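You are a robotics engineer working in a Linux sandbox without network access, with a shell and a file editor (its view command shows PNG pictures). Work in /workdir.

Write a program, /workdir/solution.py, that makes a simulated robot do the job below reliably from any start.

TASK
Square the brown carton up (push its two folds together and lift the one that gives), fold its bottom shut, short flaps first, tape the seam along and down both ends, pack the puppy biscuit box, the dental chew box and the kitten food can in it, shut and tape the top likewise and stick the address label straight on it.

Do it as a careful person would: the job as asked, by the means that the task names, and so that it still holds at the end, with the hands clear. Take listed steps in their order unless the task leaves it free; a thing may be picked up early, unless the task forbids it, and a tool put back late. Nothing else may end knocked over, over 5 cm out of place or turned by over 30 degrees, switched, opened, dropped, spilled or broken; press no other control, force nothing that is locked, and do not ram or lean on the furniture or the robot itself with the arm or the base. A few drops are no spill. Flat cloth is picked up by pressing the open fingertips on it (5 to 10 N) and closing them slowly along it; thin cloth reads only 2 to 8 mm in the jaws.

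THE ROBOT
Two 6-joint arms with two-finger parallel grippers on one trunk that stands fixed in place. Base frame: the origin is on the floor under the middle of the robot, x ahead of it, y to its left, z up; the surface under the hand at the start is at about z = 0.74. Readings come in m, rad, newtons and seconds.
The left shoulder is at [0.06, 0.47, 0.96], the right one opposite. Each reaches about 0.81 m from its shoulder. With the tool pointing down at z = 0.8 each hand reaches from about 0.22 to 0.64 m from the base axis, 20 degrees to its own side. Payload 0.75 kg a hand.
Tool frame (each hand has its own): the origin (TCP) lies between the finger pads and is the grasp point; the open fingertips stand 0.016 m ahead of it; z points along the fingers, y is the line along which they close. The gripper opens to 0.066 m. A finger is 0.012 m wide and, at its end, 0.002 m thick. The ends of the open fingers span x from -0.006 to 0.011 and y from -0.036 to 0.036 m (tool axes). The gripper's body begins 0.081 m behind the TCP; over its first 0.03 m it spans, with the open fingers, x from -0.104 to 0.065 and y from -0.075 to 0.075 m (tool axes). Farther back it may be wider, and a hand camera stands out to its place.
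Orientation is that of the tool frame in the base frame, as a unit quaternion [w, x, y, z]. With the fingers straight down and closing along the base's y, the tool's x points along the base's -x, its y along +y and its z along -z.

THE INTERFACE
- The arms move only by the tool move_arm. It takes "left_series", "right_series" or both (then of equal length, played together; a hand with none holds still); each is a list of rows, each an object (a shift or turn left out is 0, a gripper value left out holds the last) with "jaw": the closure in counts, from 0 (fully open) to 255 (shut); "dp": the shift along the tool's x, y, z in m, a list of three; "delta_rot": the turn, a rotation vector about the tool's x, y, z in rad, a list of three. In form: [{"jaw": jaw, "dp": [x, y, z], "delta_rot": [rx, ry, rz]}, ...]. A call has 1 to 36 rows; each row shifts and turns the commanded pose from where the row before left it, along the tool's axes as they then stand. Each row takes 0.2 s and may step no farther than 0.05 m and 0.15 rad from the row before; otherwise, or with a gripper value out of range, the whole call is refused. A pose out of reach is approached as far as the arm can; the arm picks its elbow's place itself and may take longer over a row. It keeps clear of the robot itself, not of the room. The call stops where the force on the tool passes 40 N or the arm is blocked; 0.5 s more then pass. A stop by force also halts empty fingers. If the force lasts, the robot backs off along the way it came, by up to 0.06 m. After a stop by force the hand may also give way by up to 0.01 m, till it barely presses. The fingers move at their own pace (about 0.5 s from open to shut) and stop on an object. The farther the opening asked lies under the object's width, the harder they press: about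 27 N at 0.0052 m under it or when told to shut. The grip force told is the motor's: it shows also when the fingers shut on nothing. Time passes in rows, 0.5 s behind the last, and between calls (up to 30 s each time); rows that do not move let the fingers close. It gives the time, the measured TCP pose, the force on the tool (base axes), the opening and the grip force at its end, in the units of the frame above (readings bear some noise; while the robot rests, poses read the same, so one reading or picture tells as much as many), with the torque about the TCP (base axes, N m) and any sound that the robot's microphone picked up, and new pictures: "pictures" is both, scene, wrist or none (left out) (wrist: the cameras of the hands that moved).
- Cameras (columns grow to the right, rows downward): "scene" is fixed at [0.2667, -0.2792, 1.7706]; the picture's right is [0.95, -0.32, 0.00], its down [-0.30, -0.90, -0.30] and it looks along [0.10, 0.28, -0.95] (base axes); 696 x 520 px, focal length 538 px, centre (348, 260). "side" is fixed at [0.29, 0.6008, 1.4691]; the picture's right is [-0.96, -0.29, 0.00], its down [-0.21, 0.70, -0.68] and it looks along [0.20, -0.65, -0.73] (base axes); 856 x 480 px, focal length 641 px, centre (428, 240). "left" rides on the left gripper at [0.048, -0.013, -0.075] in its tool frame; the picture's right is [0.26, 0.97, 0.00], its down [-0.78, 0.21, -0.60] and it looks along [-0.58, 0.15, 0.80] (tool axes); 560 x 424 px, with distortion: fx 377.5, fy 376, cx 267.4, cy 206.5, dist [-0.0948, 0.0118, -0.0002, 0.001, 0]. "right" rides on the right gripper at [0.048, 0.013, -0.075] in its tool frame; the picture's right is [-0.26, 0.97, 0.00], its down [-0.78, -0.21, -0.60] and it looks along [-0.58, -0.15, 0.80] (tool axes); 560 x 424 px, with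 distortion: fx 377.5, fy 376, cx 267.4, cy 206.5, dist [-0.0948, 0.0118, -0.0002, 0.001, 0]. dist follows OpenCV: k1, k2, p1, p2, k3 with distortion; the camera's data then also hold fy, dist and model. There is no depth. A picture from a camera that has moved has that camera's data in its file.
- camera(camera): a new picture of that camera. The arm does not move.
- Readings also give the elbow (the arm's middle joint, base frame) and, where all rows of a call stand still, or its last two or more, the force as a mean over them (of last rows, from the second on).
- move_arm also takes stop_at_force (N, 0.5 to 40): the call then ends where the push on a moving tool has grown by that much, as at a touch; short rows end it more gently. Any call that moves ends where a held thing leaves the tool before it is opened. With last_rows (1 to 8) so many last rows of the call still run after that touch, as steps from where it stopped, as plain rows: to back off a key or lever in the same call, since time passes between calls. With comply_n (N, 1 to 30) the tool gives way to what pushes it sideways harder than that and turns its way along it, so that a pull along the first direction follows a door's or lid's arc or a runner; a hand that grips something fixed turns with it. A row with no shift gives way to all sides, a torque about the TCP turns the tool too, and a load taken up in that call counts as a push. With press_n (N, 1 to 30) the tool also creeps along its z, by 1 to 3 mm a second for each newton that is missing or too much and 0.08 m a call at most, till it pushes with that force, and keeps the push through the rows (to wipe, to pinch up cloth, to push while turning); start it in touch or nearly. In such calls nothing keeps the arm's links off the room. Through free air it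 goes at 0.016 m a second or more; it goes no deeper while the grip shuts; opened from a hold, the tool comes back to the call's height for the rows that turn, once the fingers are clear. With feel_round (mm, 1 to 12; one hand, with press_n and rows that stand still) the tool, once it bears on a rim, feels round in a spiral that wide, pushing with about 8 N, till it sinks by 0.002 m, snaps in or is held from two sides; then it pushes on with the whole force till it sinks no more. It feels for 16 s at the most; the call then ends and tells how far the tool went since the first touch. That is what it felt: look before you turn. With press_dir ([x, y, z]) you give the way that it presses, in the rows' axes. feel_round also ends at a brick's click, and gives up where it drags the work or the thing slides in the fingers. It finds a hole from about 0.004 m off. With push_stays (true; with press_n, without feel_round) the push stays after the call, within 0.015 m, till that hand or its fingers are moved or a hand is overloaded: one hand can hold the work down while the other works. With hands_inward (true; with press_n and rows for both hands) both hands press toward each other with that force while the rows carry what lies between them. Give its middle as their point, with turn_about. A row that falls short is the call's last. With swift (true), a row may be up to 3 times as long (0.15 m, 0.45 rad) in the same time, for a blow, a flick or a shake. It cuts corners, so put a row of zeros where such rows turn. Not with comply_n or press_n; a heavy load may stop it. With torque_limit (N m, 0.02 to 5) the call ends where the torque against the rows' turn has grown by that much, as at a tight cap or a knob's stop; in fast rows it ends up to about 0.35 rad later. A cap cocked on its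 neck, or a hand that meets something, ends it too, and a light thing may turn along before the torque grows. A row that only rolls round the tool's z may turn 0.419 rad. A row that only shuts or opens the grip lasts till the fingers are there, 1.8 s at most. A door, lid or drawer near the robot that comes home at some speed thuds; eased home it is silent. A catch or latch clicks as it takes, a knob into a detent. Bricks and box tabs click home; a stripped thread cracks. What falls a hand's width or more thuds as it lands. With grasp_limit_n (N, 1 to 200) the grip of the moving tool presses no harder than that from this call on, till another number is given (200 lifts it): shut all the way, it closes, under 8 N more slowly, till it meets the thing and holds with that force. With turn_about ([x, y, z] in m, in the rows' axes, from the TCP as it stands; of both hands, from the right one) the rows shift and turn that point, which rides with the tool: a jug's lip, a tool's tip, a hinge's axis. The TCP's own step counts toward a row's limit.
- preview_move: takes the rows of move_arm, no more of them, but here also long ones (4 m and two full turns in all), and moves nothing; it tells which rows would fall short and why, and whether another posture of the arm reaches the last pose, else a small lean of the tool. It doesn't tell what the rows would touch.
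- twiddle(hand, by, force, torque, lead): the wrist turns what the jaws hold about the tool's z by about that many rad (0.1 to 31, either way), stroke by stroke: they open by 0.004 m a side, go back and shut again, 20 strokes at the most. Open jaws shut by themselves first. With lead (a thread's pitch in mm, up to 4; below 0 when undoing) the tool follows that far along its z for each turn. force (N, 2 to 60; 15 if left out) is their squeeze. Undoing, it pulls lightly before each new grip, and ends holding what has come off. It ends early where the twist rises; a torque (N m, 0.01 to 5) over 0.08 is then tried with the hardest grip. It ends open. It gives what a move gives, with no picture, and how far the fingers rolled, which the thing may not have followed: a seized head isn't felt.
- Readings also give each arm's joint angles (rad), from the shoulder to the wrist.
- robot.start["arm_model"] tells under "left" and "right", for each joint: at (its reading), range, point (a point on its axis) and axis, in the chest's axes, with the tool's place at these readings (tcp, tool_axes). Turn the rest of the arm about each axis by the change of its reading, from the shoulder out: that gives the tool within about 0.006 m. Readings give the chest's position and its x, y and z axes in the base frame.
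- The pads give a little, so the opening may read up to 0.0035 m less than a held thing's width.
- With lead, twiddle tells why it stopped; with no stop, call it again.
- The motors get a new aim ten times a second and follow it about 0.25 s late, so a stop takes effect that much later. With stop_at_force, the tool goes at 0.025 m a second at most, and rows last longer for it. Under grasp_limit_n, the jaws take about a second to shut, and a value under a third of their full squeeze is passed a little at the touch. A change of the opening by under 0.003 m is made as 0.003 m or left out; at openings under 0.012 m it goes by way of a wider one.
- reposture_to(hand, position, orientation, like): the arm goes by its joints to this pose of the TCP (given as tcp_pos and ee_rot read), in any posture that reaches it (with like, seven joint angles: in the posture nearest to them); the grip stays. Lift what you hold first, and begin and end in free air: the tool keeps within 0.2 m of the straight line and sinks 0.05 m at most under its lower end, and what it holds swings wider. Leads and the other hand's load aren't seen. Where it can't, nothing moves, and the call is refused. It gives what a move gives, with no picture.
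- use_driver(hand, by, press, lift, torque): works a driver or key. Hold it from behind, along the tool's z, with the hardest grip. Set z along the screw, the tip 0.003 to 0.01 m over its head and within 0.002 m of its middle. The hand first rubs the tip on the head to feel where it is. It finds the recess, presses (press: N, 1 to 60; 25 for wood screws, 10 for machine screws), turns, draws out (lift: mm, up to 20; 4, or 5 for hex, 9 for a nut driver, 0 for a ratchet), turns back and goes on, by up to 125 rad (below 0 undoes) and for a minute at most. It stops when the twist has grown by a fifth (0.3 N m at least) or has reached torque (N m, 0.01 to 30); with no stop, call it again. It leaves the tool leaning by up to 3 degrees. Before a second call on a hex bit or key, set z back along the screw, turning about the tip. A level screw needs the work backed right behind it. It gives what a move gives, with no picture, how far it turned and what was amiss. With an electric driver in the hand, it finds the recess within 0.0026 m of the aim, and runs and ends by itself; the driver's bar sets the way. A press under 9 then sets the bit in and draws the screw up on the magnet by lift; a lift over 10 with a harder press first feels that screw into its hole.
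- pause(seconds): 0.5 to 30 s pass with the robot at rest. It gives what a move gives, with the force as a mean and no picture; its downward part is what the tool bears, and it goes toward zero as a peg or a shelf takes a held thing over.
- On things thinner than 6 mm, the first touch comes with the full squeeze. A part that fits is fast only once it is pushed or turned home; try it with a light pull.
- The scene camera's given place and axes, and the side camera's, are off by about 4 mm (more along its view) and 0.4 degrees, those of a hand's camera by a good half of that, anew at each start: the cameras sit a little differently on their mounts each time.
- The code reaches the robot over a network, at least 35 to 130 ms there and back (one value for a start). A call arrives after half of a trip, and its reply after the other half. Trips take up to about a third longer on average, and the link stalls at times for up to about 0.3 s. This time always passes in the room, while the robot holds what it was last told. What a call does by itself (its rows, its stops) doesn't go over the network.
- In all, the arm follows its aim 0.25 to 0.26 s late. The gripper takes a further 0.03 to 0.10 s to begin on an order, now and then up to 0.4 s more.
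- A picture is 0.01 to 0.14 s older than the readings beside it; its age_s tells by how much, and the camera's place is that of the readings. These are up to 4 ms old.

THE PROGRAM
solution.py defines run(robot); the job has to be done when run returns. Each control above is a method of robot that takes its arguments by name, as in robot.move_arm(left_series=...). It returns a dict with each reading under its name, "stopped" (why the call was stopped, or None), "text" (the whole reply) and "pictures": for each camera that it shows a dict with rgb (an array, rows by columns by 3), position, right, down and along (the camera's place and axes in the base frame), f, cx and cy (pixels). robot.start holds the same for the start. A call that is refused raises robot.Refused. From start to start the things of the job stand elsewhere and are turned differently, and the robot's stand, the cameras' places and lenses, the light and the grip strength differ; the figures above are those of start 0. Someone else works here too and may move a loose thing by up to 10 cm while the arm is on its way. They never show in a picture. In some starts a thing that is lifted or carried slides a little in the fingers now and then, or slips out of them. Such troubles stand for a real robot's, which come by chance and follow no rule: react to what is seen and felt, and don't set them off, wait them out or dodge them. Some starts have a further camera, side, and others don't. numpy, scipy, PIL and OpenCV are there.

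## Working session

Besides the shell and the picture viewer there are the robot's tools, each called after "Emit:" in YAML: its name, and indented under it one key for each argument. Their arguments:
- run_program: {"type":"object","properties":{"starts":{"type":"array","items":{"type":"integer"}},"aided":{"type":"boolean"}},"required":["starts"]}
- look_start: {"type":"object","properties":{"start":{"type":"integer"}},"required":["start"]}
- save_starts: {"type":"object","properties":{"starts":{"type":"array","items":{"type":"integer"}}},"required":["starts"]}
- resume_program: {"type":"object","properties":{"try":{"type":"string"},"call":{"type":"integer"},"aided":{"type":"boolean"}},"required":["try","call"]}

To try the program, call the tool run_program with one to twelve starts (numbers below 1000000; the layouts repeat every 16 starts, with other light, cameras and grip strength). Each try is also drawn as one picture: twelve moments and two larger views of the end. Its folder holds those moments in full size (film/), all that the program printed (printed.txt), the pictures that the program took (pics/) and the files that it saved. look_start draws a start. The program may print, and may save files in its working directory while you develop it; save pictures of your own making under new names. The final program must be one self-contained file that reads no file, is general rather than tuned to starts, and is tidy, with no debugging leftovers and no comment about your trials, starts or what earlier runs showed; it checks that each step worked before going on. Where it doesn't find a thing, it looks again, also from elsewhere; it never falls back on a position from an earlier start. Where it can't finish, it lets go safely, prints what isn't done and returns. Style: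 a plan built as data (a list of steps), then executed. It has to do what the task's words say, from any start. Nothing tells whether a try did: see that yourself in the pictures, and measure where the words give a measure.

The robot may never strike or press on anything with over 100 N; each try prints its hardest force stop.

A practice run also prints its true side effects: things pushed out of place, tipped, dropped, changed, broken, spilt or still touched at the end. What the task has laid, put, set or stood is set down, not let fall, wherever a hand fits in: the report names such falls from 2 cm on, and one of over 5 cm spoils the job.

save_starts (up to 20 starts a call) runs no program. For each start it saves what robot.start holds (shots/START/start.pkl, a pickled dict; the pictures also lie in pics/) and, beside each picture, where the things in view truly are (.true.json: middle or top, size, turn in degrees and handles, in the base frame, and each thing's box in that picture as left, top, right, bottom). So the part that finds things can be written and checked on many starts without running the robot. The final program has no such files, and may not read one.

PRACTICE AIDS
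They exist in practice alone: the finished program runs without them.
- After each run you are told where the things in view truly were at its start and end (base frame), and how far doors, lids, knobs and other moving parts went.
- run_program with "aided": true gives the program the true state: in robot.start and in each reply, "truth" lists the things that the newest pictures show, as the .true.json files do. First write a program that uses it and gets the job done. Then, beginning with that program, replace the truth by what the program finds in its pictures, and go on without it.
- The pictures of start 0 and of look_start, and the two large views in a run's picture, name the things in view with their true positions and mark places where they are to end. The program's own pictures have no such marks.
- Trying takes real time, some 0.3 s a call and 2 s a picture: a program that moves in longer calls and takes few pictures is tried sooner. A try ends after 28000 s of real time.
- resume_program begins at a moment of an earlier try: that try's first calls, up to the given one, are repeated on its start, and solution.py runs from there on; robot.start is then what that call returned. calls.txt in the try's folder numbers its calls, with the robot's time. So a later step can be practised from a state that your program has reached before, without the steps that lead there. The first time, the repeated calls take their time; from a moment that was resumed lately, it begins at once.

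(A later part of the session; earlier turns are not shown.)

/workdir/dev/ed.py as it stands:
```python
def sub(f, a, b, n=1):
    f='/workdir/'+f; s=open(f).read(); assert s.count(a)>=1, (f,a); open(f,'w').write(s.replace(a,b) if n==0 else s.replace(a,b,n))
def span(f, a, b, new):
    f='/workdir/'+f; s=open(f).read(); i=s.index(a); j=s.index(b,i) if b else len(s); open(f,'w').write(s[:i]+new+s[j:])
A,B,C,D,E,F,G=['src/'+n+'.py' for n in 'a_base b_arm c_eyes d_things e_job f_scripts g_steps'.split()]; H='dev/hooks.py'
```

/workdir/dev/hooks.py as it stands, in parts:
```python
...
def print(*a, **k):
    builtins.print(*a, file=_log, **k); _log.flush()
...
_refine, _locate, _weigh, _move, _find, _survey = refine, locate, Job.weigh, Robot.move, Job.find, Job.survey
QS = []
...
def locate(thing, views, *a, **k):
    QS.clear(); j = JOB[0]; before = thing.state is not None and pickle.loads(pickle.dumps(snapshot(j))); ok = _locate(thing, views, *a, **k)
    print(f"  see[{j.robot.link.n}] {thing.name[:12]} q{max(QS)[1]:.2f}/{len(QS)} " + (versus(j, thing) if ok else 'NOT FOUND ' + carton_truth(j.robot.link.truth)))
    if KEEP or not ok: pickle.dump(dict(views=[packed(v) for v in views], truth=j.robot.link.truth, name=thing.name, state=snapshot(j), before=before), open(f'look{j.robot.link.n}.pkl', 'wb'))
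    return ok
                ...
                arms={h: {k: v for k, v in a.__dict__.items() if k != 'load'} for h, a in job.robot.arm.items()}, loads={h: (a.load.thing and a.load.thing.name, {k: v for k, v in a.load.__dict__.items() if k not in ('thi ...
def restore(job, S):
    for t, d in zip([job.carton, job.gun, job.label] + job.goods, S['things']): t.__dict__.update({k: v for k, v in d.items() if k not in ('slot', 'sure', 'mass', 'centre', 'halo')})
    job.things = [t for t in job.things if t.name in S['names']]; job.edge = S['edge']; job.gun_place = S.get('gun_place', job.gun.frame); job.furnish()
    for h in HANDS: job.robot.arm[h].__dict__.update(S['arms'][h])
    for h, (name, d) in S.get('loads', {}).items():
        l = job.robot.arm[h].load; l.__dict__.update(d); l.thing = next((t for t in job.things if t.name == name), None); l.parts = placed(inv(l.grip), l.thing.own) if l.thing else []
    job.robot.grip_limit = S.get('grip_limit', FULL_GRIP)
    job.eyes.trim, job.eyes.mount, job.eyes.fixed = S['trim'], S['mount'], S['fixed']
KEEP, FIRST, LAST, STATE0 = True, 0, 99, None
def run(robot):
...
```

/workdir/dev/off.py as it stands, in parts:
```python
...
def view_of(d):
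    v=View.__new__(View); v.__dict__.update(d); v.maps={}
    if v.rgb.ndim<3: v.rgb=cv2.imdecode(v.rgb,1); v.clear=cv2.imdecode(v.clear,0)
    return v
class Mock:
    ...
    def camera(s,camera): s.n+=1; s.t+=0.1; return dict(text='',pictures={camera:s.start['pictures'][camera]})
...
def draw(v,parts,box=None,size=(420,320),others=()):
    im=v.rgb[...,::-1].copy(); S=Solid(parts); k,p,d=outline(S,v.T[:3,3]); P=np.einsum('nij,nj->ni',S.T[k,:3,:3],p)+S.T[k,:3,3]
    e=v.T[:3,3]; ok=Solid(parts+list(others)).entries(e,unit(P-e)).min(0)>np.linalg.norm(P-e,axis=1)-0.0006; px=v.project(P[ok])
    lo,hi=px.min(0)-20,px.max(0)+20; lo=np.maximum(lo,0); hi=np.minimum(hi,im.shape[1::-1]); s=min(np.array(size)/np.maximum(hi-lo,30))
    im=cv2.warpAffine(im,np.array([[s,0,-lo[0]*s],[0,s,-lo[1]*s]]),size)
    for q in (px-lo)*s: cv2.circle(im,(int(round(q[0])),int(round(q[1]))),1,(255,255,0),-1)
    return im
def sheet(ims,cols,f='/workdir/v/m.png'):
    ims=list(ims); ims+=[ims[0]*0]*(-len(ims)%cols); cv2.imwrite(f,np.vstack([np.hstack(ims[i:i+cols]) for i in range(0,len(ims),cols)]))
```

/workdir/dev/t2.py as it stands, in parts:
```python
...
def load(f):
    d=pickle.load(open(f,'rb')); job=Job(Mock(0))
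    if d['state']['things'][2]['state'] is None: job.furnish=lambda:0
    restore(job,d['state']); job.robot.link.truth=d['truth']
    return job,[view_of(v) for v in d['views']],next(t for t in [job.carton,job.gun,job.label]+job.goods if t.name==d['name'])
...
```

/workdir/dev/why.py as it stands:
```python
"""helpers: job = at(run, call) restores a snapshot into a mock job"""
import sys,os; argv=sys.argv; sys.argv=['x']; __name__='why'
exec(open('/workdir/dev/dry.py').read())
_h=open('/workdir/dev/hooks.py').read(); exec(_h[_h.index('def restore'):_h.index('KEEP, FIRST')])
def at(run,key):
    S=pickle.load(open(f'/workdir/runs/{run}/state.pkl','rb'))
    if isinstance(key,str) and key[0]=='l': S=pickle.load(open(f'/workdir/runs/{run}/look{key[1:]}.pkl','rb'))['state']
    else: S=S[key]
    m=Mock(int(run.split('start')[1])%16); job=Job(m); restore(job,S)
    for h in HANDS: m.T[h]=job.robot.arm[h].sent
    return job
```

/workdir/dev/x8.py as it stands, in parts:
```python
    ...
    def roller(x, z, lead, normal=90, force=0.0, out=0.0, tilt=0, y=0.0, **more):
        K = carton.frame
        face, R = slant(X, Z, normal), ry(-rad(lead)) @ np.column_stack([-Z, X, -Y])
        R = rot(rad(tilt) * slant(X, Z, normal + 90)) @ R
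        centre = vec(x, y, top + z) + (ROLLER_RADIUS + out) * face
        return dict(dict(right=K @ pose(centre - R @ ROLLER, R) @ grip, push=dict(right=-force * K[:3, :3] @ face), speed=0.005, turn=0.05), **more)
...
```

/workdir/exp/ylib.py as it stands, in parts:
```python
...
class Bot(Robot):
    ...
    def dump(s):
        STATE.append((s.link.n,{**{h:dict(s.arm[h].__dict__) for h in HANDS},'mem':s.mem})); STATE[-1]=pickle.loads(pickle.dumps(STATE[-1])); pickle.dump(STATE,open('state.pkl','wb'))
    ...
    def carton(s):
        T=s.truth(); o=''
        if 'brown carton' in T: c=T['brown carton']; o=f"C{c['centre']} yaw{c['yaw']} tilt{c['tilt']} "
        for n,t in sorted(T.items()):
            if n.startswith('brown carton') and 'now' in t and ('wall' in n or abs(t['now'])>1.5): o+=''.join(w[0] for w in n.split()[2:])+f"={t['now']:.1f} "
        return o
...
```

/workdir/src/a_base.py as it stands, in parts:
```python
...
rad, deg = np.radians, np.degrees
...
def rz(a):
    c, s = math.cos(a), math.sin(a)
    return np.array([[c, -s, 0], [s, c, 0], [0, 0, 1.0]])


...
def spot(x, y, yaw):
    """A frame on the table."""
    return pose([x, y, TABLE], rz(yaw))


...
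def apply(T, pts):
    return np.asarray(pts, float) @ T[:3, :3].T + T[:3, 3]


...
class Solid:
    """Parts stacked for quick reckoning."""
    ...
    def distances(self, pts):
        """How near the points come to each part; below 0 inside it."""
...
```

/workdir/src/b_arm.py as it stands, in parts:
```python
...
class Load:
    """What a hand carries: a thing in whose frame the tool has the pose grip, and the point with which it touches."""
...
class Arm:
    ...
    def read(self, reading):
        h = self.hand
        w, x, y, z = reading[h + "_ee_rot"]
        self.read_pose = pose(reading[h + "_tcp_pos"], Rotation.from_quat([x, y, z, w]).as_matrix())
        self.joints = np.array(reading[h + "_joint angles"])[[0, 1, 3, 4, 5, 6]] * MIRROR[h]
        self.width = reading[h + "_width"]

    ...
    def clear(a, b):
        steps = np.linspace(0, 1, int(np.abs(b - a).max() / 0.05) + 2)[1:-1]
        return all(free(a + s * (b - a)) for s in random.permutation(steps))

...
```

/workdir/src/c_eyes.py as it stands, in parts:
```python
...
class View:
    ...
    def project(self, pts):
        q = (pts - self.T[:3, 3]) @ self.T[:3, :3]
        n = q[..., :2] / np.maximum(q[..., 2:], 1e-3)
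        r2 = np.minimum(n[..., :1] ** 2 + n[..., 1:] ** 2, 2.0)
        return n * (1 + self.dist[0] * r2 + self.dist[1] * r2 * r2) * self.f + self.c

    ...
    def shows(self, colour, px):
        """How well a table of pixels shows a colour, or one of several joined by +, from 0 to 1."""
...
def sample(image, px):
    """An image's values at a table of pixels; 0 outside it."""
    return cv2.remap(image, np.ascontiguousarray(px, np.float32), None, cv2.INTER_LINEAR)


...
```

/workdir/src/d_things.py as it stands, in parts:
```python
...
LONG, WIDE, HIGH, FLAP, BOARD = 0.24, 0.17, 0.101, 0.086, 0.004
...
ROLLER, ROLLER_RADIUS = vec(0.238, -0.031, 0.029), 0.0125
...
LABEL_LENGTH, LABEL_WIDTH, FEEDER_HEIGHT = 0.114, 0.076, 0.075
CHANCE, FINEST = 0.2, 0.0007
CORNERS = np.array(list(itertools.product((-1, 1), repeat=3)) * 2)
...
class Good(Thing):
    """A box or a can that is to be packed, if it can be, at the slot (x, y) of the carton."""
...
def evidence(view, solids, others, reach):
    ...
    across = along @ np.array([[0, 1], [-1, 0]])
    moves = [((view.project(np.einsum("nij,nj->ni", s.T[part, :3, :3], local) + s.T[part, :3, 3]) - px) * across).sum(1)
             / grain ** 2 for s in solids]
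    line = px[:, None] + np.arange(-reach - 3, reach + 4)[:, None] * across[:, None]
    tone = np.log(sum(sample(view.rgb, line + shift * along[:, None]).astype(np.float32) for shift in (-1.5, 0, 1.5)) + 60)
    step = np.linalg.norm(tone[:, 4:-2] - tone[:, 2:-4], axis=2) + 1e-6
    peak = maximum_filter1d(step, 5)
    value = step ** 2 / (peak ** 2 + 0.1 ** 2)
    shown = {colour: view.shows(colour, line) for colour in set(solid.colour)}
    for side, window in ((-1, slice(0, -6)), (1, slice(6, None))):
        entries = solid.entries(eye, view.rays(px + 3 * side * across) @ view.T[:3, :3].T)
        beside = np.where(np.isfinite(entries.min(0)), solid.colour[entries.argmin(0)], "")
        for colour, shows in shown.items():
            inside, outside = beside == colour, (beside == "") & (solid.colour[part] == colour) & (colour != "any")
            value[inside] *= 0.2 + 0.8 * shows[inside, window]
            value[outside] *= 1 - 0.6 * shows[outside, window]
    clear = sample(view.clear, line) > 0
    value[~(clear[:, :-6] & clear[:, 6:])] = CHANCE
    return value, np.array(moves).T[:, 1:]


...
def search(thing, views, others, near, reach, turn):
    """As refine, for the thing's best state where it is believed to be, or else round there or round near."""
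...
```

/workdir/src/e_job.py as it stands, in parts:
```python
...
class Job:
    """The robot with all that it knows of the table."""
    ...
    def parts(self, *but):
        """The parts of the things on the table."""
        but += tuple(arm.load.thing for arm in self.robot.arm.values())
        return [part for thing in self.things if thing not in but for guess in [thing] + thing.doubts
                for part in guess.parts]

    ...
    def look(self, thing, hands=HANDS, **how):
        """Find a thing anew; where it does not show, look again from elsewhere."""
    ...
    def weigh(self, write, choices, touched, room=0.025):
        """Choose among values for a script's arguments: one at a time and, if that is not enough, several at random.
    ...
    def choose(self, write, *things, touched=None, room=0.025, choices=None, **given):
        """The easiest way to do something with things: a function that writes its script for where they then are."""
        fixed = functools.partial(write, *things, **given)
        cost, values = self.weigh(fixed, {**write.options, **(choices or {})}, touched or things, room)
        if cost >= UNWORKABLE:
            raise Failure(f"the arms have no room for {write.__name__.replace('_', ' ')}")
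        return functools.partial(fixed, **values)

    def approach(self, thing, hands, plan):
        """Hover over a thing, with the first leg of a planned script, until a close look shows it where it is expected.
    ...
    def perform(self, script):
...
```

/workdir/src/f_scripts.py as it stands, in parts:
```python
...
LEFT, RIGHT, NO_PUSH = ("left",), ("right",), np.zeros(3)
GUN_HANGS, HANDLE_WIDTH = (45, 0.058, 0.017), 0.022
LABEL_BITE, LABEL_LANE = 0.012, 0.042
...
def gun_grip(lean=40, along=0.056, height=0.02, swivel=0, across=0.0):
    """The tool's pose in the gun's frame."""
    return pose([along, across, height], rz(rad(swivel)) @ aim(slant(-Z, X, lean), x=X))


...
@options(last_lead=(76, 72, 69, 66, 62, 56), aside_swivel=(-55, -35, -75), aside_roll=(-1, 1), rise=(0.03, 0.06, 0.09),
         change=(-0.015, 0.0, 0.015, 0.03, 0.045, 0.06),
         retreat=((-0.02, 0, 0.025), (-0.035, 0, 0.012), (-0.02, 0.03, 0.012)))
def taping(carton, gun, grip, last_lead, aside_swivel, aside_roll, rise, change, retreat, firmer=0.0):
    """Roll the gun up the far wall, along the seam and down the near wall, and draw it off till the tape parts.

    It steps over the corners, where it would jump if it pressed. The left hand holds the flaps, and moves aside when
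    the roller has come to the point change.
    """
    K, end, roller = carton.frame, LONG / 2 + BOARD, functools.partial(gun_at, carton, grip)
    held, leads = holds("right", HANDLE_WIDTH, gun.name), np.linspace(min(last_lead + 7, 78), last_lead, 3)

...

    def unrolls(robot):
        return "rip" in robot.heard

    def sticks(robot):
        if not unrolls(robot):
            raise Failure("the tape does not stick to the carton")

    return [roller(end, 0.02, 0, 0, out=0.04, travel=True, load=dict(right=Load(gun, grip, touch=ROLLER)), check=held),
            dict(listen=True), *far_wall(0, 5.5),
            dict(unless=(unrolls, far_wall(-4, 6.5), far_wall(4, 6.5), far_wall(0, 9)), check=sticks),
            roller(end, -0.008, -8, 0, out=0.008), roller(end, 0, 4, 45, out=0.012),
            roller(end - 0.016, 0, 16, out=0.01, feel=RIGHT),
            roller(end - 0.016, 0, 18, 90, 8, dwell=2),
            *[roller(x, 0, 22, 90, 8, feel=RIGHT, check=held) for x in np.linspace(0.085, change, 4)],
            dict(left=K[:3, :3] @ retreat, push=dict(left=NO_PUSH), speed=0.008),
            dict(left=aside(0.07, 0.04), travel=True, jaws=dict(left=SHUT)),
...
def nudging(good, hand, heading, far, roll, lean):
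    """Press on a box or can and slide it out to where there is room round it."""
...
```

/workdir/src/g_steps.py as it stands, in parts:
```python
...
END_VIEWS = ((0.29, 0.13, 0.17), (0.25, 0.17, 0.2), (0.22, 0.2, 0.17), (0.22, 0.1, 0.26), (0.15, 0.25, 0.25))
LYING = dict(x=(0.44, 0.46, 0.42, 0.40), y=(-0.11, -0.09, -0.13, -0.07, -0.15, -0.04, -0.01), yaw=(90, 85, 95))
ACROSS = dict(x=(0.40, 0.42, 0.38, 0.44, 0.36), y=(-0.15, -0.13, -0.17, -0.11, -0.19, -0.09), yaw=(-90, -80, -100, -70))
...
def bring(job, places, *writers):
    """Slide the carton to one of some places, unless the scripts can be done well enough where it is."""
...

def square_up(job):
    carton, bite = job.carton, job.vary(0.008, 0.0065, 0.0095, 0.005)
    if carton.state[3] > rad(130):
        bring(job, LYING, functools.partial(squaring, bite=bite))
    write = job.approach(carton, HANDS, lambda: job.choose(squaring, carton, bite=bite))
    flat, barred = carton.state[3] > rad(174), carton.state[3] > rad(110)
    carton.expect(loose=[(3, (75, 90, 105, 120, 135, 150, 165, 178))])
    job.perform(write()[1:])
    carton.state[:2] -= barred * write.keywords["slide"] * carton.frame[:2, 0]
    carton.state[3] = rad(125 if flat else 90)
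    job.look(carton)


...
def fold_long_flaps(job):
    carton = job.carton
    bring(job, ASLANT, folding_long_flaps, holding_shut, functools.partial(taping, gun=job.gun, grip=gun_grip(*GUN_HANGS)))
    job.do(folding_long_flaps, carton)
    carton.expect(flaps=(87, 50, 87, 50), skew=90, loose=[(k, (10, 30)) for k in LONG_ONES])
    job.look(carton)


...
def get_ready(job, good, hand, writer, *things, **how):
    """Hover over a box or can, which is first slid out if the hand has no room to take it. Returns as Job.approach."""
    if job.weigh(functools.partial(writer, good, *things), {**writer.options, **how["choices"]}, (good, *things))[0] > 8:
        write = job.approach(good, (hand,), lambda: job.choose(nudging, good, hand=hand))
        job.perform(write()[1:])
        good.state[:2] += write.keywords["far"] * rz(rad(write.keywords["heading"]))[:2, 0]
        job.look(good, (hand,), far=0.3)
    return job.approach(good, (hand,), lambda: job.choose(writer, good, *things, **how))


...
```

```bash
cd /workdir && cat dev/off.py | cut -c1-200 | sed -n 1,60p | grep -n "def \|class " ; cat > /tmp/w.py <<'EOF'
exec(open('/workdir/dev/off.py').read())
ims=[]
for f in ('look211','look213','look270','look308'):
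    d=pickle.load(open(f'/workdir/runs/132_start40/{f}.pkl','rb')); V=[view_of(v) for v in d['views']]
    g=Good("puppy biscuit box", (0.105, 0.052, 0.038), "orange+white", (0.0, -0.05)); g.state=d['state']['things'][3]['state']
    print(f,g.state,d['truth'].get('puppy biscuit box',{}).get('centre'))
    ims+=[V[0].rgb[...,::-1].copy(), draw(V[0],g.parts)]
sheet([cv2.resize(i,(448,339)) for i in ims],4)
EOF
python3 /tmp/w.py
```

```text
4:class Fake:
5:    class Refused(Exception): pass
6:    def __init__(s,start): s.start=start
7:def view_of(d):
11:class Mock:
13:    class Refused(Exception): pass
14:    def __init__(s,n):
17:    def reading(s):
23:    def move_arm(s,left_series,right_series,grasp_limit_n=0):
30:    def reposture_to(s,hand,position,orientation,like):
32:    def camera(s,camera): s.n+=1; s.t+=0.1; return dict(text='',pictures={camera:s.start['pictures'][camera]})
33:def survey_of(run):
40:def draw(v,parts,box=None,size=(420,320),others=()):
47:def sheet(ims,cols,f='/workdir/v/m.png'):
look211 [ 0.424  0.102 -1.603] [0.424, 0.103, 0.759]
look213 [ 0.435  0.103 -1.603] [0.424, 0.103, 0.759]
look270 [ 0.43   0.097 -1.602] [0.43, 0.098, 0.759]
look308 [ 0.43   0.096 -1.592] [0.43, 0.098, 0.759]
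```

View /workdir/v/m.png

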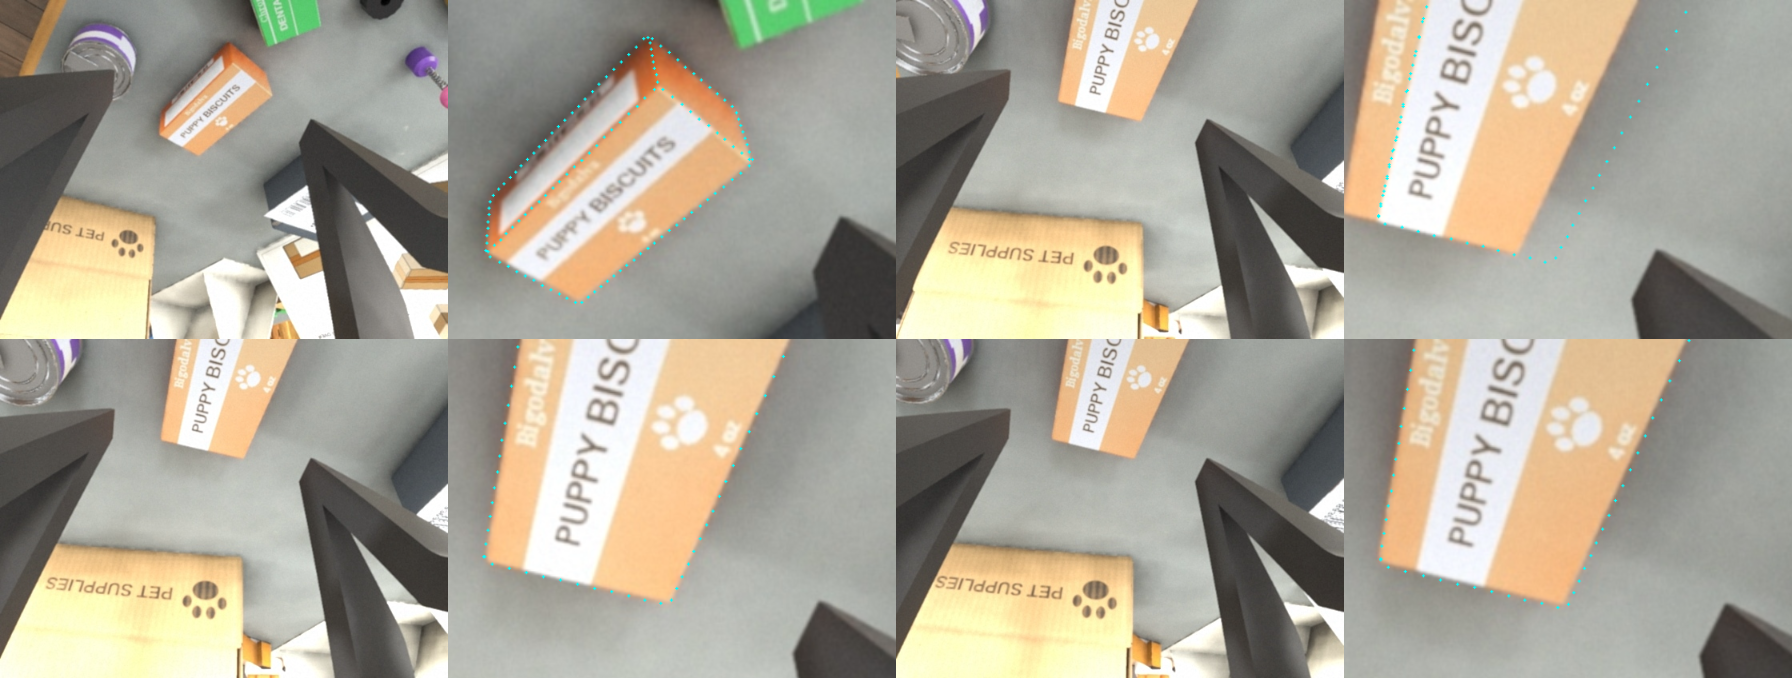

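```bash
cd /workdir && ls dev/*.py | tr '\n' ' '; cat > /tmp/w.py <<'EOF'
exec(open('/workdir/dev/off.py').read())
import glob
d=pickle.load(open(f'/workdir/runs/132_start40/look213.pkl','rb')); v=view_of(d['views'][0])
for p in ((290,120),(310,60),(215,100),(245,110),(120,340),(60,400),(250,200),(420,100)): print(p,v.rgb[p[1],p[0]])
# tones of the goods' tops over many runs
for name,k,size,col in (("puppy biscuit box",3,(0.105,0.052,0.038),'orange'),("dental chew box",4,(0.08,0.045,0.032),'green')):
  for run in sorted(glob.glob('/workdir/runs/13[02]_*')):
    f=run+'/look30.pkl'
    if not os.path.exists(f): continue
    d=pickle.load(open(f,'rb')); st=d['state']['things'][k]['state']
    if st is None: continue
    P=apply(spot(*st),np.array([(x,y,size[2]) for x in np.linspace(-.4,.4,9)*size[0] for y in np.linspace(-.4,.4,9)*size[1]]))
    o=[]
    for V in d['views']:
        v=view_of(V); px=v.project(P)[None]
        if sample(v.clear,px).all() and (P[0]-v.T[:3,3])@v.T[:3,2]>0: o.append((round(float(v.shows(col+'+white',px).mean()),2),v.camera[0]+v.camera[1],int(np.median(sample(v.rgb,px)[0].max(1)))))
    print(name[:5],run[-11:],sorted(o)[:2])
EOF
python3 /tmp/w.py 2>&1 | cut -c1-150
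```

```text
dev/a1.py dev/dry.py dev/ed.py dev/g1.py dev/g2.py dev/g3.py dev/g4.py dev/hooks.py dev/l1.py dev/lay.py dev/off.py dev/s1.py dev/t1.py dev/t2.py dev/t3.py dev/t4.py dev/t5.py dev/t6.py dev/upto.py dev/v1.py dev/v2.py dev/why.py dev/x1.py dev/x2.py dev/x3.py dev/x4.py dev/x5.py dev/x6.py dev/x7.py dev/x8.py dev/x9.py (290, 120) [255 199 147]
(310, 60) [250 247 242]
(215, 100) [252 196 141]
(245, 110) [222 216 211]
(120, 340) [254 254 190]
(60, 400) [255 255 215]
(250, 200) [190 192 186]
(420, 100) [169 171 165]
Traceback (most recent call last):
  File "/tmp/w.py", line 9, in <module>
    if not os.path.exists(f): continue
           ^^
NameError: name 'os' is not defined. Did you forget to import 'os'?
```

```bash
cd /workdir && cat > dev/reg.py <<'EOF'
"""reg.py out glob [names]: re-run locate on saved looks; saves state and quality"""
import sys,os,glob; argv=sys.argv; sys.argv=['x']
exec(open('/workdir/dev/off.py').read())
_h=open('/workdir/dev/hooks.py').read(); exec(_h[_h.index('def restore'):_h.index('KEEP, FIRST')])
m=Mock(0); res={}; _refine=refine; QS=[]
def refine(*a):
    r=_refine(*a); QS.append(r[1:]); return r
for f in sorted(sum((glob.glob(g) for g in argv[2].split()),[]))[int(os.environ.get('K',0))::int(os.environ.get('S',1))]:
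    d=pickle.load(open(f,'rb'))
    if not d.get('before') or d['before']['edge'] is None or (len(argv)>3 and d['name'][:3] not in argv[3]): continue
    job=Job(m); restore(job,d['before']); V=[view_of(v) for v in d['views']]
    t=next((t for t in job.things if t.name==d['name']),None)
    if t is None or d['name'] not in d['truth']: continue
    QS.clear(); ok=locate(t,V,job.parts(t)); c=d['truth'][d['name']]['centre']
    res[f]=(ok,max(QS)[1],t.state.copy(),np.array(c),len(V),d['name'])
pickle.dump(res,open(argv[1],'wb'))
EOF
cat > dev/regcmp.py <<'EOF'
import pickle,sys,numpy as np
a,b=(pickle.load(open(f,'rb')) for f in sys.argv[1:3]); n=0
for k in a:
    if k not in b: continue
    n+=1; A,B=a[k],b[k]
    if A[0]!=B[0] or np.abs(A[2]-B[2])[:2].max()>0.003 or abs(A[1]-B[1])>0.08 or np.abs(A[2]-B[2])[2:].max()>0.15 and 'kit' not in A[5]:
        print(k[-28:],A[5][:5],A[4],*[f"| {x[0]} q{x[1]:.2f} {np.round(1000*(x[2][:2]-x[3][:2])).astype(int)} {np.round(np.degrees(x[2][2:])).astype(int) if 'bro' in A[5] else ''}" for x in (A,B)])
print(n,'compared; mean q',*[np.mean([x[k][1] for k in a if k in b]).round(3) for x in (a,b)])
EOF
sed -n 1,3p dev/off.py | cut -c1-200; mkdir -p /tmp/old && cp src/* /tmp/old/ && (time python3 dev/reg.py /tmp/r0.pkl "runs/132_start40/look*.pkl runs/132_start9/look*.pkl runs/132_start20/look*.pkl runs/132_start1/look*.pkl runs/132_start28/look*.pkl") 2>&1 | tail -4
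```

```text
import glob,pickle,sys,time,json
for f in sorted(glob.glob('/workdir/src/*.py')): exec(compile(open(f).read(),f,'exec'))
np.set_printoptions(suppress=True,precision=3,linewidth=220)

real	1m2.312s
user	1m24.170s
sys	0m2.399s
```

```bash
cd /workdir && cat > /tmp/e.py <<'EOF'
import sys; sys.path.insert(0,'dev')
from ed import *
sub(D,'''    shown = {colour: view.shows(colour, line) for colour in set(solid.colour)}
''','''    shown, glare = {colour: view.shows(colour, line) for colour in set(solid.colour)}, tone.max(2) > GLARE
''')
sub(D,'''value[inside] *= 0.2 + 0.8 * shows[inside, window]''','''value[inside] *= 0.2 + 0.8 * np.maximum(shows, glare * (colour != "dark"))[inside, window]''')
sub(D,'CHANCE, FINEST = 0.2, 0.0007','CHANCE, FINEST, GLARE = 0.2, 0.0007, math.log(3 * 235 + 60)')
EOF
python3 /tmp/e.py && python3 dev/reg.py /tmp/r1.pkl "runs/132_start40/look*.pkl runs/132_start9/look*.pkl runs/132_start20/look*.pkl runs/132_start1/look*.pkl runs/132_start28/look*.pkl"; python3 dev/regcmp.py /tmp/r0.pkl /tmp/r1.pkl | cut -c1-170
```

```text
runs/132_start1/look106.pkl brown 4 | True q0.76 [90  3] [-90  90  84   3  85   0] | True q0.74 [90  3] [-90  89  84   3  65   0]
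runs/132_start1/look243.pkl brown 3 | True q0.77 [ 1 92] [ 2 90  3  9  1  3] | True q0.81 [ 0 93] [ 2 90  4  0  1  3]
runs/132_start20/look230.pkl puppy 3 | False q0.42 [-6 -1]  | True q0.48 [ 4 -2] 
runs/132_start20/look234.pkl puppy 3 | True q0.49 [ 4 -2]  | True q0.66 [ 4 -1] 
runs/132_start20/look252.pkl puppy 1 | True q0.63 [ 4 -1]  | True q0.80 [ 4 -1] 
runs/132_start20/look561.pkl brown 4 | True q0.64 [29 82] [-19  90  90  90  90  90] | True q0.72 [29 82] [-19  90  90  90  90  90]
runs/132_start40/look211.pkl puppy 3 | True q0.52 [ 0 -1]  | True q0.61 [0 0] 
runs/132_start40/look213.pkl puppy 1 | True q0.50 [11  0]  | True q0.77 [0 0] 
runs/132_start40/look230.pkl puppy 3 | True q0.55 [-1  0]  | True q0.68 [-1  0] 
runs/132_start40/look232.pkl puppy 1 | True q0.50 [10  0]  | True q0.59 [0 1] 
runs/132_start40/look268.pkl puppy 3 | True q0.54 [ 0 -1]  | True q0.66 [-1 -1] 
runs/132_start40/look270.pkl puppy 1 | False q0.41 [ 0 -1]  | True q0.77 [0 0] 
runs/132_start40/look274.pkl puppy 3 | True q0.52 [ 1 -1]  | True q0.69 [ 0 -1] 
runs/132_start40/look276.pkl puppy 1 | False q0.40 [ 1 -1]  | True q0.49 [ 0 -1] 
runs/132_start40/look280.pkl puppy 3 | True q0.52 [ 1 -1]  | True q0.62 [ 0 -1] 
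runs/132_start40/look282.pkl puppy 1 | False q0.40 [ 1 -1]  | True q0.58 [ 0 -1] 
runs/132_start40/look286.pkl puppy 3 | True q0.53 [ 0 -1]  | True q0.62 [ 0 -1] 
runs/132_start40/look288.pkl puppy 1 | False q0.40 [ 1 -1]  | True q0.58 [0 0] 
runs/132_start40/look292.pkl puppy 3 | True q0.52 [ 1 -1]  | True q0.69 [ 0 -1] 
runs/132_start40/look306.pkl puppy 3 | True q0.49 [ 0 -2]  | True q0.64 [-1 -1] 
runs/132_start40/look308.pkl puppy 1 | False q0.38 [ 0 -2]  | True q0.55 [ 0 -1] 
runs/132_start40/look312.pkl puppy 3 | True q0.53 [ 0 -1]  | True q0.70 [ 0 -1] 
runs/132_start40/look318.pkl puppy 3 | True q0.52 [ 0 -1]  | True q0.69 [ 0 -1] 
runs/132_start40/look320.pkl puppy 1 | False q0.40 [ 0 -1]  | True q0.64 [0 0] 
runs/132_start40/look326.pkl puppy 1 | False q0.39 [ 0 -1]  | True q0.68 [0 0] 
runs/132_start40/look330.pkl puppy 3 | True q0.53 [ 0 -1]  | True q0.69 [ 0 -1] 
runs/132_start9/look231.pkl puppy 1 | True q0.62 [8 2]  | True q0.81 [8 2] 
250 compared; mean q 0.698 0.72
```

```bash
cd /workdir && cat > /tmp/w.py <<'EOF'
exec(open('/workdir/dev/why.py').read())
job=at('132_start34',1); LIM=0.5
for x in (0.40,0.43,0.37):
  for y in (-0.15,-0.17,-0.19):
    c=job.carton.at(x,y,rad(90)); job.things[0]=c
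    try: job.choose(squaring, c, bite=0.008)
    except Failure as e: pass
    print(x,y,*OUT); OUT.clear()
EOF
python3 /tmp/w.py 2>&1 | grep -v "^ *$" | cut -c1-260; sed -n '/^def fingers/,/^def levers/p' src/b_arm.py | head -60
```

```text
0.4 -0.15 squaring=6.0(3s)[along:0.035 right_til:15 slide:0.09]
        sweep-tape gu -0.001@21(21-21); l-body-dental  -0.001@18(16-18); l-tips-dental  -0.005@3(3-12) /22
0.4 -0.17 squaring=3.7(3s)[along:0.035 right_til:15 slide:0.07]
        sweep-tape gu -0.001@21(21-21); l-body-dental  -0.001@18(16-18) /22
0.4 -0.19 squaring=3.6(3s)[along:0.035 right_til:15 slide:0.05]
        sweep-tape gu -0.001@21(21-21); l-body-dental  -0.001@18(16-18); r-tips-tape gu 0.003@3(3-3) /22
0.43 -0.15 squaring=1022.7[along:0.035 right_til:25 slide:0.09]
        l-body-dental  -0.004@18(16-18); l-tips-dental  -0.008@3(2-12); sweep-tape gu -0.002@21(21-21); r-tips-tape gu -0.006@3(3-8); l-body-address 0.001@7(2-15); r-body-tape gu 0.006@3(3-3) /22
0.43 -0.17 squaring=1015.9[along:0.035 left_tilt:15 right_til:25 slide:0.09]
        r-tips-tape gu -0.009@3(2-9); sweep-tape gu -0.003@21(21-21); l-body-kitten  0.005@3(3-12); l-tips-dental  0.001@3(3-5); l-body-dental  0.008@16(15-16); r-body-tape gu 0.008@3(3-8) /22
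0.43 -0.19 squaring=4031.6[along:0.035 left_tilt:15 right_til:25 slide:0.07]
        r-tips-tape gu -0.009@5(2-10); sweep-tape gu -0.003@21(21-21); l-body-kitten  0.005@3(3-5); l-body-dental  0.008@15(15-15); r-body-tape gu 0.009@7(6-8) /22
0.37 -0.15 squaring=2.9[along:0.035 left_roll:-1 slide:0.03]
        l-body-dental  -0.003@18(16-18); l-tips-dental  -0.002@3(3-5) /22
0.37 -0.17 squaring=3.2(3s)[along:0.02 slide:0.07]
        sweep-tape gu -0.001@21(21-21); l-body-dental  0.001@18(16-18) /22
0.37 -0.19 squaring=3.4(3s)[along:0.035 right_til:15 left_roll:-1 slide:0.05]
        sweep-tape gu -0.001@21(21-21); l-body-dental  0.002@18(16-18) /22
def fingers(opening):
    one = FINGER_SKIN + opening / 2 * Y
    return np.vstack([one, one * vec(1, -1, 1)])


def forward(hand, q):
    """Tool pose, elbow and wrist for six joint angles (counted as on the right arm)."""
    elbow = SHOULDER[hand] + UPPER * (rz(q[0]) @ ry(q[1] + UPPER_BEND))[:, 2]
    R = rz(q[0]) @ ry(q[1] + q[2])
    wrist = elbow + FORE * R[:, 2]
    R = R @ rz(q[3]) @ ry(q[4]) @ rz(q[5])
    return pose(wrist + HAND * R[:, 2], R), elbow, wrist


def solve(hand, T):
    """The joint angles for a tool pose, with the elbow up and the wrist bent forward, and how far they keep from
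    their nearest limit: below 0 where the pose is out of reach."""
    w = T[:3, 3] - HAND * T[:3, 2] - SHOULDER[hand]
    far = math.hypot(*w)
    d = min(max(far, 0.05), UPPER + FORE - 0.0001)
    q0 = math.atan2(w[1], w[0])
    lean = math.atan2(math.hypot(w[0], w[1]), w[2]) - math.acos((UPPER ** 2 + d * d - FORE ** 2) / (2 * UPPER * d))
    q1 = lean - UPPER_BEND
    q2 = math.acos((d * d - UPPER ** 2 - FORE ** 2) / (2 * UPPER * FORE)) + UPPER_BEND
    M = (rz(q0) @ ry(q1 + q2)).T @ T[:3, :3]
    q = vec(q0, q1, q2, math.atan2(M[1, 2], M[0, 2]), math.acos(min(1, max(-1, M[2, 2]))),
            math.atan2(M[2, 1], -M[2, 0]))
    return q, min((q - LIMITS[:, 0]).min(), (LIMITS[:, 1] - q).min()) - 10 * abs(far - d)


def posture(hand, T):
    q, slack = solve(hand, T)
    if slack <= 0:
        raise Failure(f"the {hand} arm cannot reach {T[:3, 3].round(3)}")
    return q


def links(hand, q):
    """The frames of the tool, the forearm and the upper arm."""
    T, elbow, wrist = forward(hand, q)
    level = rz(q[0])
    return T, pose(elbow, level @ ry(q[1] + q[2])), pose(SHOULDER[hand], level @ ry(q[1] + UPPER_BEND))


def arm_parts(hand, q, opening):
    T, fore, upper = links(hand, q)
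    jaws = [block((-wide, wide), (-opening / 2 - wide, opening / 2 + wide), z)
            for wide, z in ((0.012, (-0.012, TIP)), (0.024, (-0.073, -0.012)))]
    return placed(T, GRIPPER[hand] + jaws) + placed(fore, LINK) + placed(upper, LINK)


def arm_skin(hand, q, opening):
    """Points on the fingers, and on the rest of the hand and the forearm."""
    T, fore, _ = links(hand, q)
    return apply(T, fingers(opening)), np.vstack([apply(T, GRIPPER_SKIN[hand]), apply(fore, LINK_SKIN)])


def levers(hand, q):
```

```bash
cd /workdir && cat > /tmp/e.py <<'EOF'
import sys; sys.path.insert(0,'dev')
from ed import *
sub(G,'LYING = dict(x=(0.44, 0.46, 0.42, 0.40), y=(-0.11, -0.09, -0.13, -0.07, -0.15, -0.04, -0.01), yaw=(90, 85, 95))',
'LYING = dict(x=(0.44, 0.46, 0.42, 0.40, 0.38), y=(-0.11, -0.09, -0.13, -0.07, -0.15, -0.04, -0.17, -0.01), yaw=(90, 85, 95))')
sub(G,'''def square_up(job):
''','''def nudge(job, good, hand, **choices):
    """Slide a box or can aside, if there is a way to."""
    if job.weigh(functools.partial(nudging, good, hand), {**nudging.options, **choices}, (good,))[0] < 20:
        write = job.approach(good, (hand,), lambda: job.choose(nudging, good, hand=hand, choices=choices))
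        job.perform(write()[1:])
        good.state[:2] += write.keywords["far"] * rz(rad(write.keywords["heading"]))[:2, 0]
        job.look(good, (hand,), far=0.3)


def square_up(job):
''')
sub(G,'''        bring(job, LYING, functools.partial(squaring, bite=bite))
''','''        bring(job, LYING, functools.partial(squaring, bite=bite))
        fold = apply(carton.frame, [(LONG / 2, along, 0) for along in np.linspace(-0.05, 0.05, 11)])
        for good in job.goods:
            if Solid(good.parts).distances(fold).min() < 0.045:
                nudge(job, good, "left", heading=(90, 120, 60, 150), far=(0.04, 0.03, 0.06))
''')
sub(G,'''        write = job.approach(good, (hand,), lambda: job.choose(nudging, good, hand=hand))
        job.perform(write()[1:])
        good.state[:2] += write.keywords["far"] * rz(rad(write.keywords["heading"]))[:2, 0]
        job.look(good, (hand,), far=0.3)
    return job.approach''','''        nudge(job, good, hand)
    return job.approach''')
sub(F,'''GUN_HANGS, HANDLE_WIDTH = (45, 0.058, 0.017), 0.022''','''GUN_HANGS, GUN_SAGS, HANDLE_WIDTH = (45, 0.056, 0.017), (50, 0.046, 0.013), 0.022''')
sub(G,'functools.partial(taping, gun=job.gun, grip=gun_grip(*GUN_HANGS)))','functools.partial(taping, gun=job.gun, grip=gun_grip(*GUN_SAGS)))')
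sub(F,'''         change=(-0.015, 0.0, 0.015, 0.03, 0.045, 0.06),
''','''         change=(-0.015, 0.0, 0.015, 0.03, 0.045, 0.06), hover=((0.02, 0.04), (-0.01, 0.025)),
''')
sub(F,'rise, change, retreat, firmer=0.0):','rise, change, hover, retreat, firmer=0.0):')
sub(F,'''    return [roller(end, 0.02, 0, 0, out=0.04, travel=True, load=dict(right=Load(gun, grip, touch=ROLLER)), check=held),''',
'''    return [roller(end, hover[0], 0, 0, out=hover[1], travel=True, load=dict(right=Load(gun, grip, touch=ROLLER)),
                   check=held),''')
EOF
python3 /tmp/e.py && cat /tmp/d.sh && (time LIM=5 /tmp/d.sh "0 1 2 3 4 5 6 7" "8 9 10 11 12 13 14 15") 2>&1 | grep -v "^ *$" | cut -c1-250 | head -90
```

```text
#!/bin/bash
# d.sh "layouts a" "layouts b" [-v]
cd /workdir; (python3 dev/dry.py $1 $3 > /tmp/a.txt 2>&1 &  python3 dev/dry.py $2 $3 > /tmp/b.txt 2>&1; wait); cat /tmp/a.txt /tmp/b.txt | grep -v '^ *$' | sed -E 's/scripts=[0-9]\.[0-9](\([0-9]+s\))?\[[^]]*\]//g; s/the carton up +t=[0-9]+//' | cut -c1-${W:-250}
Still running in the background as job /tmp/bash_jobs.1000/e9d0c1f80c3c (pid 21256).
```

```bash
cd /workdir && cat > /tmp/j.py <<'EOF'
import re,glob,numpy as np
for f in sorted(glob.glob('runs/1[0-3]?_*/log.txt')):
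    last=None; step=''
    for l in open(f):
        if l.startswith('STEP'): step=l.split()[1]
        m=re.search(r'MOVED \[(\d+)\] (.*?) \[(.*?)\]->\[(.*?)\]',l)
        if m:
            a,b=(np.array(eval(m[k])) for k in (3,4))
            if np.linalg.norm(a-b)>45 and step not in ('10','11','12') : print(f[5:-8],step,m[1],m[2],a,b)
        m=re.search(r'C\[(.*?)\] y(-?\d+)',l)
        if m:
            c=np.array(eval(m[1])); y=int(m[2])
            if last is not None and np.linalg.norm(c-last[0])>45 and abs(c[2]-last[0][2])<3 and abs(y-last[1])<6 and step!='1' and 'w45' not in l and not re.search(r' w[0-6] C',l): print(f[5:-8],step,'carton',last[0],c,l[:70].strip())
            last=(c,y)
EOF
python3 /tmp/j.py | cut -c1-170 | head -50
```

```text
110_start1 7 268 puppy biscuit box [ 446 -247  765] [ 359 -272  765]
110_start1 7 carton [ 440 -306  792] [ 347 -331  792] see[271] puppy biscui q0.24/5 NOT FOUND C[347,-331,792] y-175 t90 wa
124_start11 7 261 puppy biscuit box [486 105 759] [514 177 759]
130_start9 7 221 puppy biscuit box [333 -42 759] [326 -97 759]
130_start9 7 carton [ 416 -319  792] [ 448 -375  792] .[273] r[335,-94,790] m[0,0,-1] F[0,0,1] w66 C[448,-375,792] y-167
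132_start19 8 273 dental chew box [345 -33 756] [427  -8 756]
132_start28 7 249 puppy biscuit box [341 -37 759] [434 -44 759]
132_start9 9 332 kitten food can [334 -45 759] [420 -69 759]
```

```bash
cat /tmp/bash_jobs.1000/e9d0c1f80c3c/stdout | cut -c1-230
```

```text
#!/bin/bash
# d.sh "layouts a" "layouts b" [-v]
cd /workdir; (python3 dev/dry.py $1 $3 > /tmp/a.txt 2>&1 &  python3 dev/dry.py $2 $3 > /tmp/b.txt 2>&1; wait); cat /tmp/a.txt /tmp/b.txt | grep -v '^ *$' | sed -E 's/scripts=[0-9]\.[0-9](\([0-9]+s\))?\[[^]]*\]//g; s/the carton up 
== 0 gun [ 0.378 -0.544  0.08 ]
  fold the long flaps of t=201 write=2074.2(18s)[x:0.38 y:-0.16 left_swiv:30 press_way:(1, -4, -0.042) press_swi:10]
        led 0.002@20(19-27); edge -0.005@8(6-8); arms 0.005@27(21-27) /89
  end t 845 calls 213 cpu 92
== 1 gun [ 0.38  -0.537  0.067]
  fold the long flaps of t=206 write=2074.2(17s)[x:0.38 y:-0.16 left_swiv:30 press_way:(1, -4, -0.042) press_swi:10]
        led 0.002@20(19-27); edge -0.005@8(6-8); arms 0.005@27(21-27) /89
  end t 854 calls 216 cpu 92
== 2 gun [ 0.333 -0.575  0.248]
  square  
        sweep-tape gu -0.002@21(21-21); l-body-dental  -0.000@18(16-18); l-tips-dental  -0.005@3(3-12) /22
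  fold the long flaps of t=204 write=1089.2(24s)[x:0.36 y:-0.1 yaw:-18 left_swiv:15 press_way:(1, -4, -0.042) press_swi:10 hover:(-0.01, 0.025) bow:-0.06]
        led -0.000@20(19-27); sweep-kitten  -0.002@8(8-8); arms 0.002@21(20-21) /89
  fold the long flaps of t=629 write=1042.9(34s)[x:0.36 y:-0.1 yaw:-18 left_swiv:30 right_swi:15 press_way:(1, -4, -0.042) press_swi:10 hold_pitc:62 last_lead:56 rise:0.09 bow:-0.06]
        led 0.003@20(20-27); r-tips-furn -0.006@86(86-86); r-q5 0.077@15(15-21); arms 0.005@27(21-27) /89
        scripts=1042.6(20s)[left_swiv:30 right_swi:15 press_way:(1, -4, -0.042) press_swi:10 hold_pitc:62 last_lead:56 rise:0.09]
        led 0.003@8(8-15); r-tips-furn -0.006@74(74-74); r-q5 0.077@3(3-9); arms 0.005@15(9-15) /77
  end t 830 calls 210 cpu 129
== 3 gun [ 0.373 -0.55  -0.015]
  fold the long flaps of t=197 write=1086.7(20s)[x:0.36 y:-0.1 yaw:-18 left_swiv:15 press_way:(1, -4, -0.042) press_swi:10 hover:(-0.01, 0.025) bow:-0.03]
        led -0.000@20(19-27); arms 0.002@21(20-21) /89
  fold the long flaps of t=649 write=1042.8(34s)[x:0.36 y:-0.1 yaw:-18 left_swiv:30 right_swi:15 press_way:(1, -4, -0.042) press_swi:10 hold_pitc:62 last_lead:56 rise:0.09]
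        led 0.003@20(20-27); r-tips-furn -0.006@86(86-86); r-q5 0.077@15(15-21); arms 0.005@27(21-27) /89
        scripts=1042.6(19s)[left_swiv:30 right_swi:15 press_way:(1, -4, -0.042) press_swi:10 hold_pitc:62 last_lead:56 rise:0.09]
        led 0.003@8(8-15); r-tips-furn -0.006@74(74-74); r-q5 0.077@3(3-9); arms 0.005@15(9-15) /77
  end t 851 calls 212 cpu 116
== 4 gun [ 0.396 -0.426  0.239]
  square  scripts=6264.6(3s)[along:0.035 right_til:25 left_roll:-1 slide:0.09]
        r-tips-tape gu -0.021@3(2-9); l-body-address -0.003@18(3-18); sweep-tape gu -0.003@21(21-21); l-body-puppy b 0.002@16(16-16); l-tips-puppy b -0.002@3(3-5); r-body-tape gu 0.006@7(3-8) /22
  fold the long flaps of t=218 write=2074.2(18s)[x:0.38 y:-0.16 left_swiv:30 press_way:(1, -4, -0.042) press_swi:10]
        led 0.002@20(19-27); edge -0.005@8(6-8); arms 0.005@27(21-27) /89
  pack the puppy biscuit t=465 passing_over=4084.1[along:0.02 away:(-0.025, 0) y:-0.02]
        l-tips-address -0.011@3(1-4) /12
  end t 881 calls 225 cpu 107
== 5 gun [ 0.372 -0.547  0.117]
  fold the long flaps of t=192 write=2074.2(19s)[x:0.38 y:-0.16 left_swiv:30 press_way:(1, -4, -0.042) press_swi:10]
        led 0.002@20(19-27); edge -0.005@8(6-8); arms 0.005@27(21-27) /89
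  end t 859 calls 221 cpu 88
== 6 gun [ 0.321 -0.594  0.316]
  fold the long flaps of t=203 write=1087.9(20s)[x:0.36 y:-0.1 yaw:-18 left_swiv:15 press_way:(1, -4, -0.042) press_swi:10 hover:(-0.01, 0.025) bow:-0.06]
        led -0.000@20(19-27); sweep-kitten  0.002@8(8-8); arms 0.002@21(20-21) /89
  fold the long flaps of t=649 write=1042.8(35s)[x:0.36 y:-0.1 yaw:-18 left_swiv:30 right_swi:15 press_way:(1, -4, -0.042) press_swi:10 hold_pitc:62 last_lead:56 rise:0.09]
        led 0.003@20(20-27); r-tips-furn -0.006@86(86-86); r-q5 0.077@15(15-21); arms 0.005@27(21-27) /89
        scripts=1042.6(20s)[left_swiv:30 right_swi:15 press_way:(1, -4, -0.042) press_swi:10 hold_pitc:62 last_lead:56 rise:0.09]
        led 0.003@8(8-15); r-tips-furn -0.006@74(74-74); r-q5 0.077@3(3-9); arms 0.005@15(9-15) /77
  end t 850 calls 213 cpu 121
== 7 gun [ 0.421 -0.538  0.234]
  fold the long flaps of t=192 write=2074.2(18s)[x:0.38 y:-0.16 left_swiv:30 press_way:(1, -4, -0.042) press_swi:10]
        led 0.002@20(19-27); edge -0.005@8(6-8); arms 0.005@27(21-27) /89
  end t 842 calls 215 cpu 93
== 8 gun [ 0.449 -0.502  0.12 ]
  fold the long flaps of t=229 write=2074.2(18s)[x:0.38 y:-0.16 left_swiv:30 press_way:(1, -4, -0.042) press_swi:10]
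        led 0.002@20(19-27); edge -0.005@8(6-8); arms 0.005@27(21-27) /89
  end t 867 calls 222 cpu 102
== 9 gun [ 0.354 -0.549  0.078]
  fold the long flaps of t=190 write=6.9(24s)[x:0.38 left_swiv:15 press_end:-1 press_way:(1, -4, -0.042)]
        led 0.007@27(20-27); edge -0.006@6(6-8); arms -0.001@27(27-27) /89
  end t 851 calls 217 cpu 109
== 10 gun [ 0.336 -0.55   0.098]
  fold the long flaps of t=191 write=1088.5(21s)[x:0.36 y:-0.1 yaw:-18 left_swiv:15 press_way:(1, -4, -0.042) press_swi:10 hover:(-0.01, 0.025) bow:-0.06]
        led -0.000@20(19-27); sweep-kitten  -0.000@8(8-8); arms 0.002@21(20-21) /89
  fold the long flaps of t=630 write=1042.8(36s)[x:0.36 y:-0.1 yaw:-18 left_swiv:30 right_swi:15 press_way:(1, -4, -0.042) press_swi:10 hold_pitc:62 last_lead:56 rise:0.09]
        led 0.003@20(20-27); r-tips-furn -0.006@86(86-86); r-q5 0.077@15(15-21); arms 0.005@27(21-27) /89
        scripts=1042.6(21s)[left_swiv:30 right_swi:15 press_way:(1, -4, -0.042) press_swi:10 hold_pitc:62 last_lead:56 rise:0.09]
        led 0.003@8(8-15); r-tips-furn -0.006@74(74-74); r-q5 0.077@3(3-9); arms 0.005@15(9-15) /77
  end t 837 calls 212 cpu 123
== 11 gun [ 0.4   -0.553  0.199]
  fold the long flaps of t=197 write=2074.2(21s)[x:0.38 y:-0.16 left_swiv:30 press_way:(1, -4, -0.042) press_swi:10]
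        led 0.002@20(19-27); edge -0.005@8(6-8); arms 0.005@27(21-27) /89
  end t 813 calls 205 cpu 97
== 12 gun [ 0.344 -0.497  0.029]
  fold the long flaps of t=217 write=1086.7(21s)[x:0.36 y:-0.1 yaw:-18 left_swiv:15 press_way:(1, -4, -0.042) press_swi:10 hover:(-0.01, 0.025) bow:-0.03]
        led -0.000@20(19-27); arms 0.002@21(20-21) /89
  pack the puppy biscuit t=471 passing_over=2049.1[along:0.02 away:(-0.025, 0) yaw:60]
        l-tips-address -0.011@3(1-4) /12
  fold the long flaps of t=677 write=1042.8(34s)[x:0.36 y:-0.1 yaw:-18 left_swiv:30 right_swi:15 press_way:(1, -4, -0.042) press_swi:10 hold_pitc:62 last_lead:56 rise:0.09]
        led 0.003@20(20-27); r-tips-furn -0.006@86(86-86); r-q5 0.077@15(15-21); arms 0.005@27(21-27) /89
        scripts=1042.6(18s)[left_swiv:30 right_swi:15 press_way:(1, -4, -0.042) press_swi:10 hold_pitc:62 last_lead:56 rise:0.09]
        led 0.003@8(8-15); r-tips-furn -0.006@74(74-74); r-q5 0.077@3(3-9); arms 0.005@15(9-15) /77
  end t 877 calls 222 cpu 125
== 13 gun [ 0.438 -0.537  0.111]
  fold the long flaps of t=193 write=2074.2(17s)[x:0.38 y:-0.16 left_swiv:30 press_way:(1, -4, -0.042) press_swi:10]
        led 0.002@20(19-27); edge -0.005@8(6-8); arms 0.005@27(21-27) /89
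  pack the puppy biscuit t=418 passing_over=1012.6[pitch:28 along:-0.02 away:(-0.025, 0)]
        l-tips-address -0.009@4(1-4); l-q1 0.083@4(3-4) /12
  end t 838 calls 217 cpu 88
== 14 gun [ 0.347 -0.533 -0.005]
  square  scripts=1131.6(4s)[along:-0.02 slide:0.05]
        l-body-puppy b 0.002@18(15-18); r-tips-tape gu -0.003@3(3-5) /22
  fold the long flaps of t=235 write=2074.2(18s)[x:0.38 y:-0.16 left_swiv:30 press_way:(1, -4, -0.042) press_swi:10]
```

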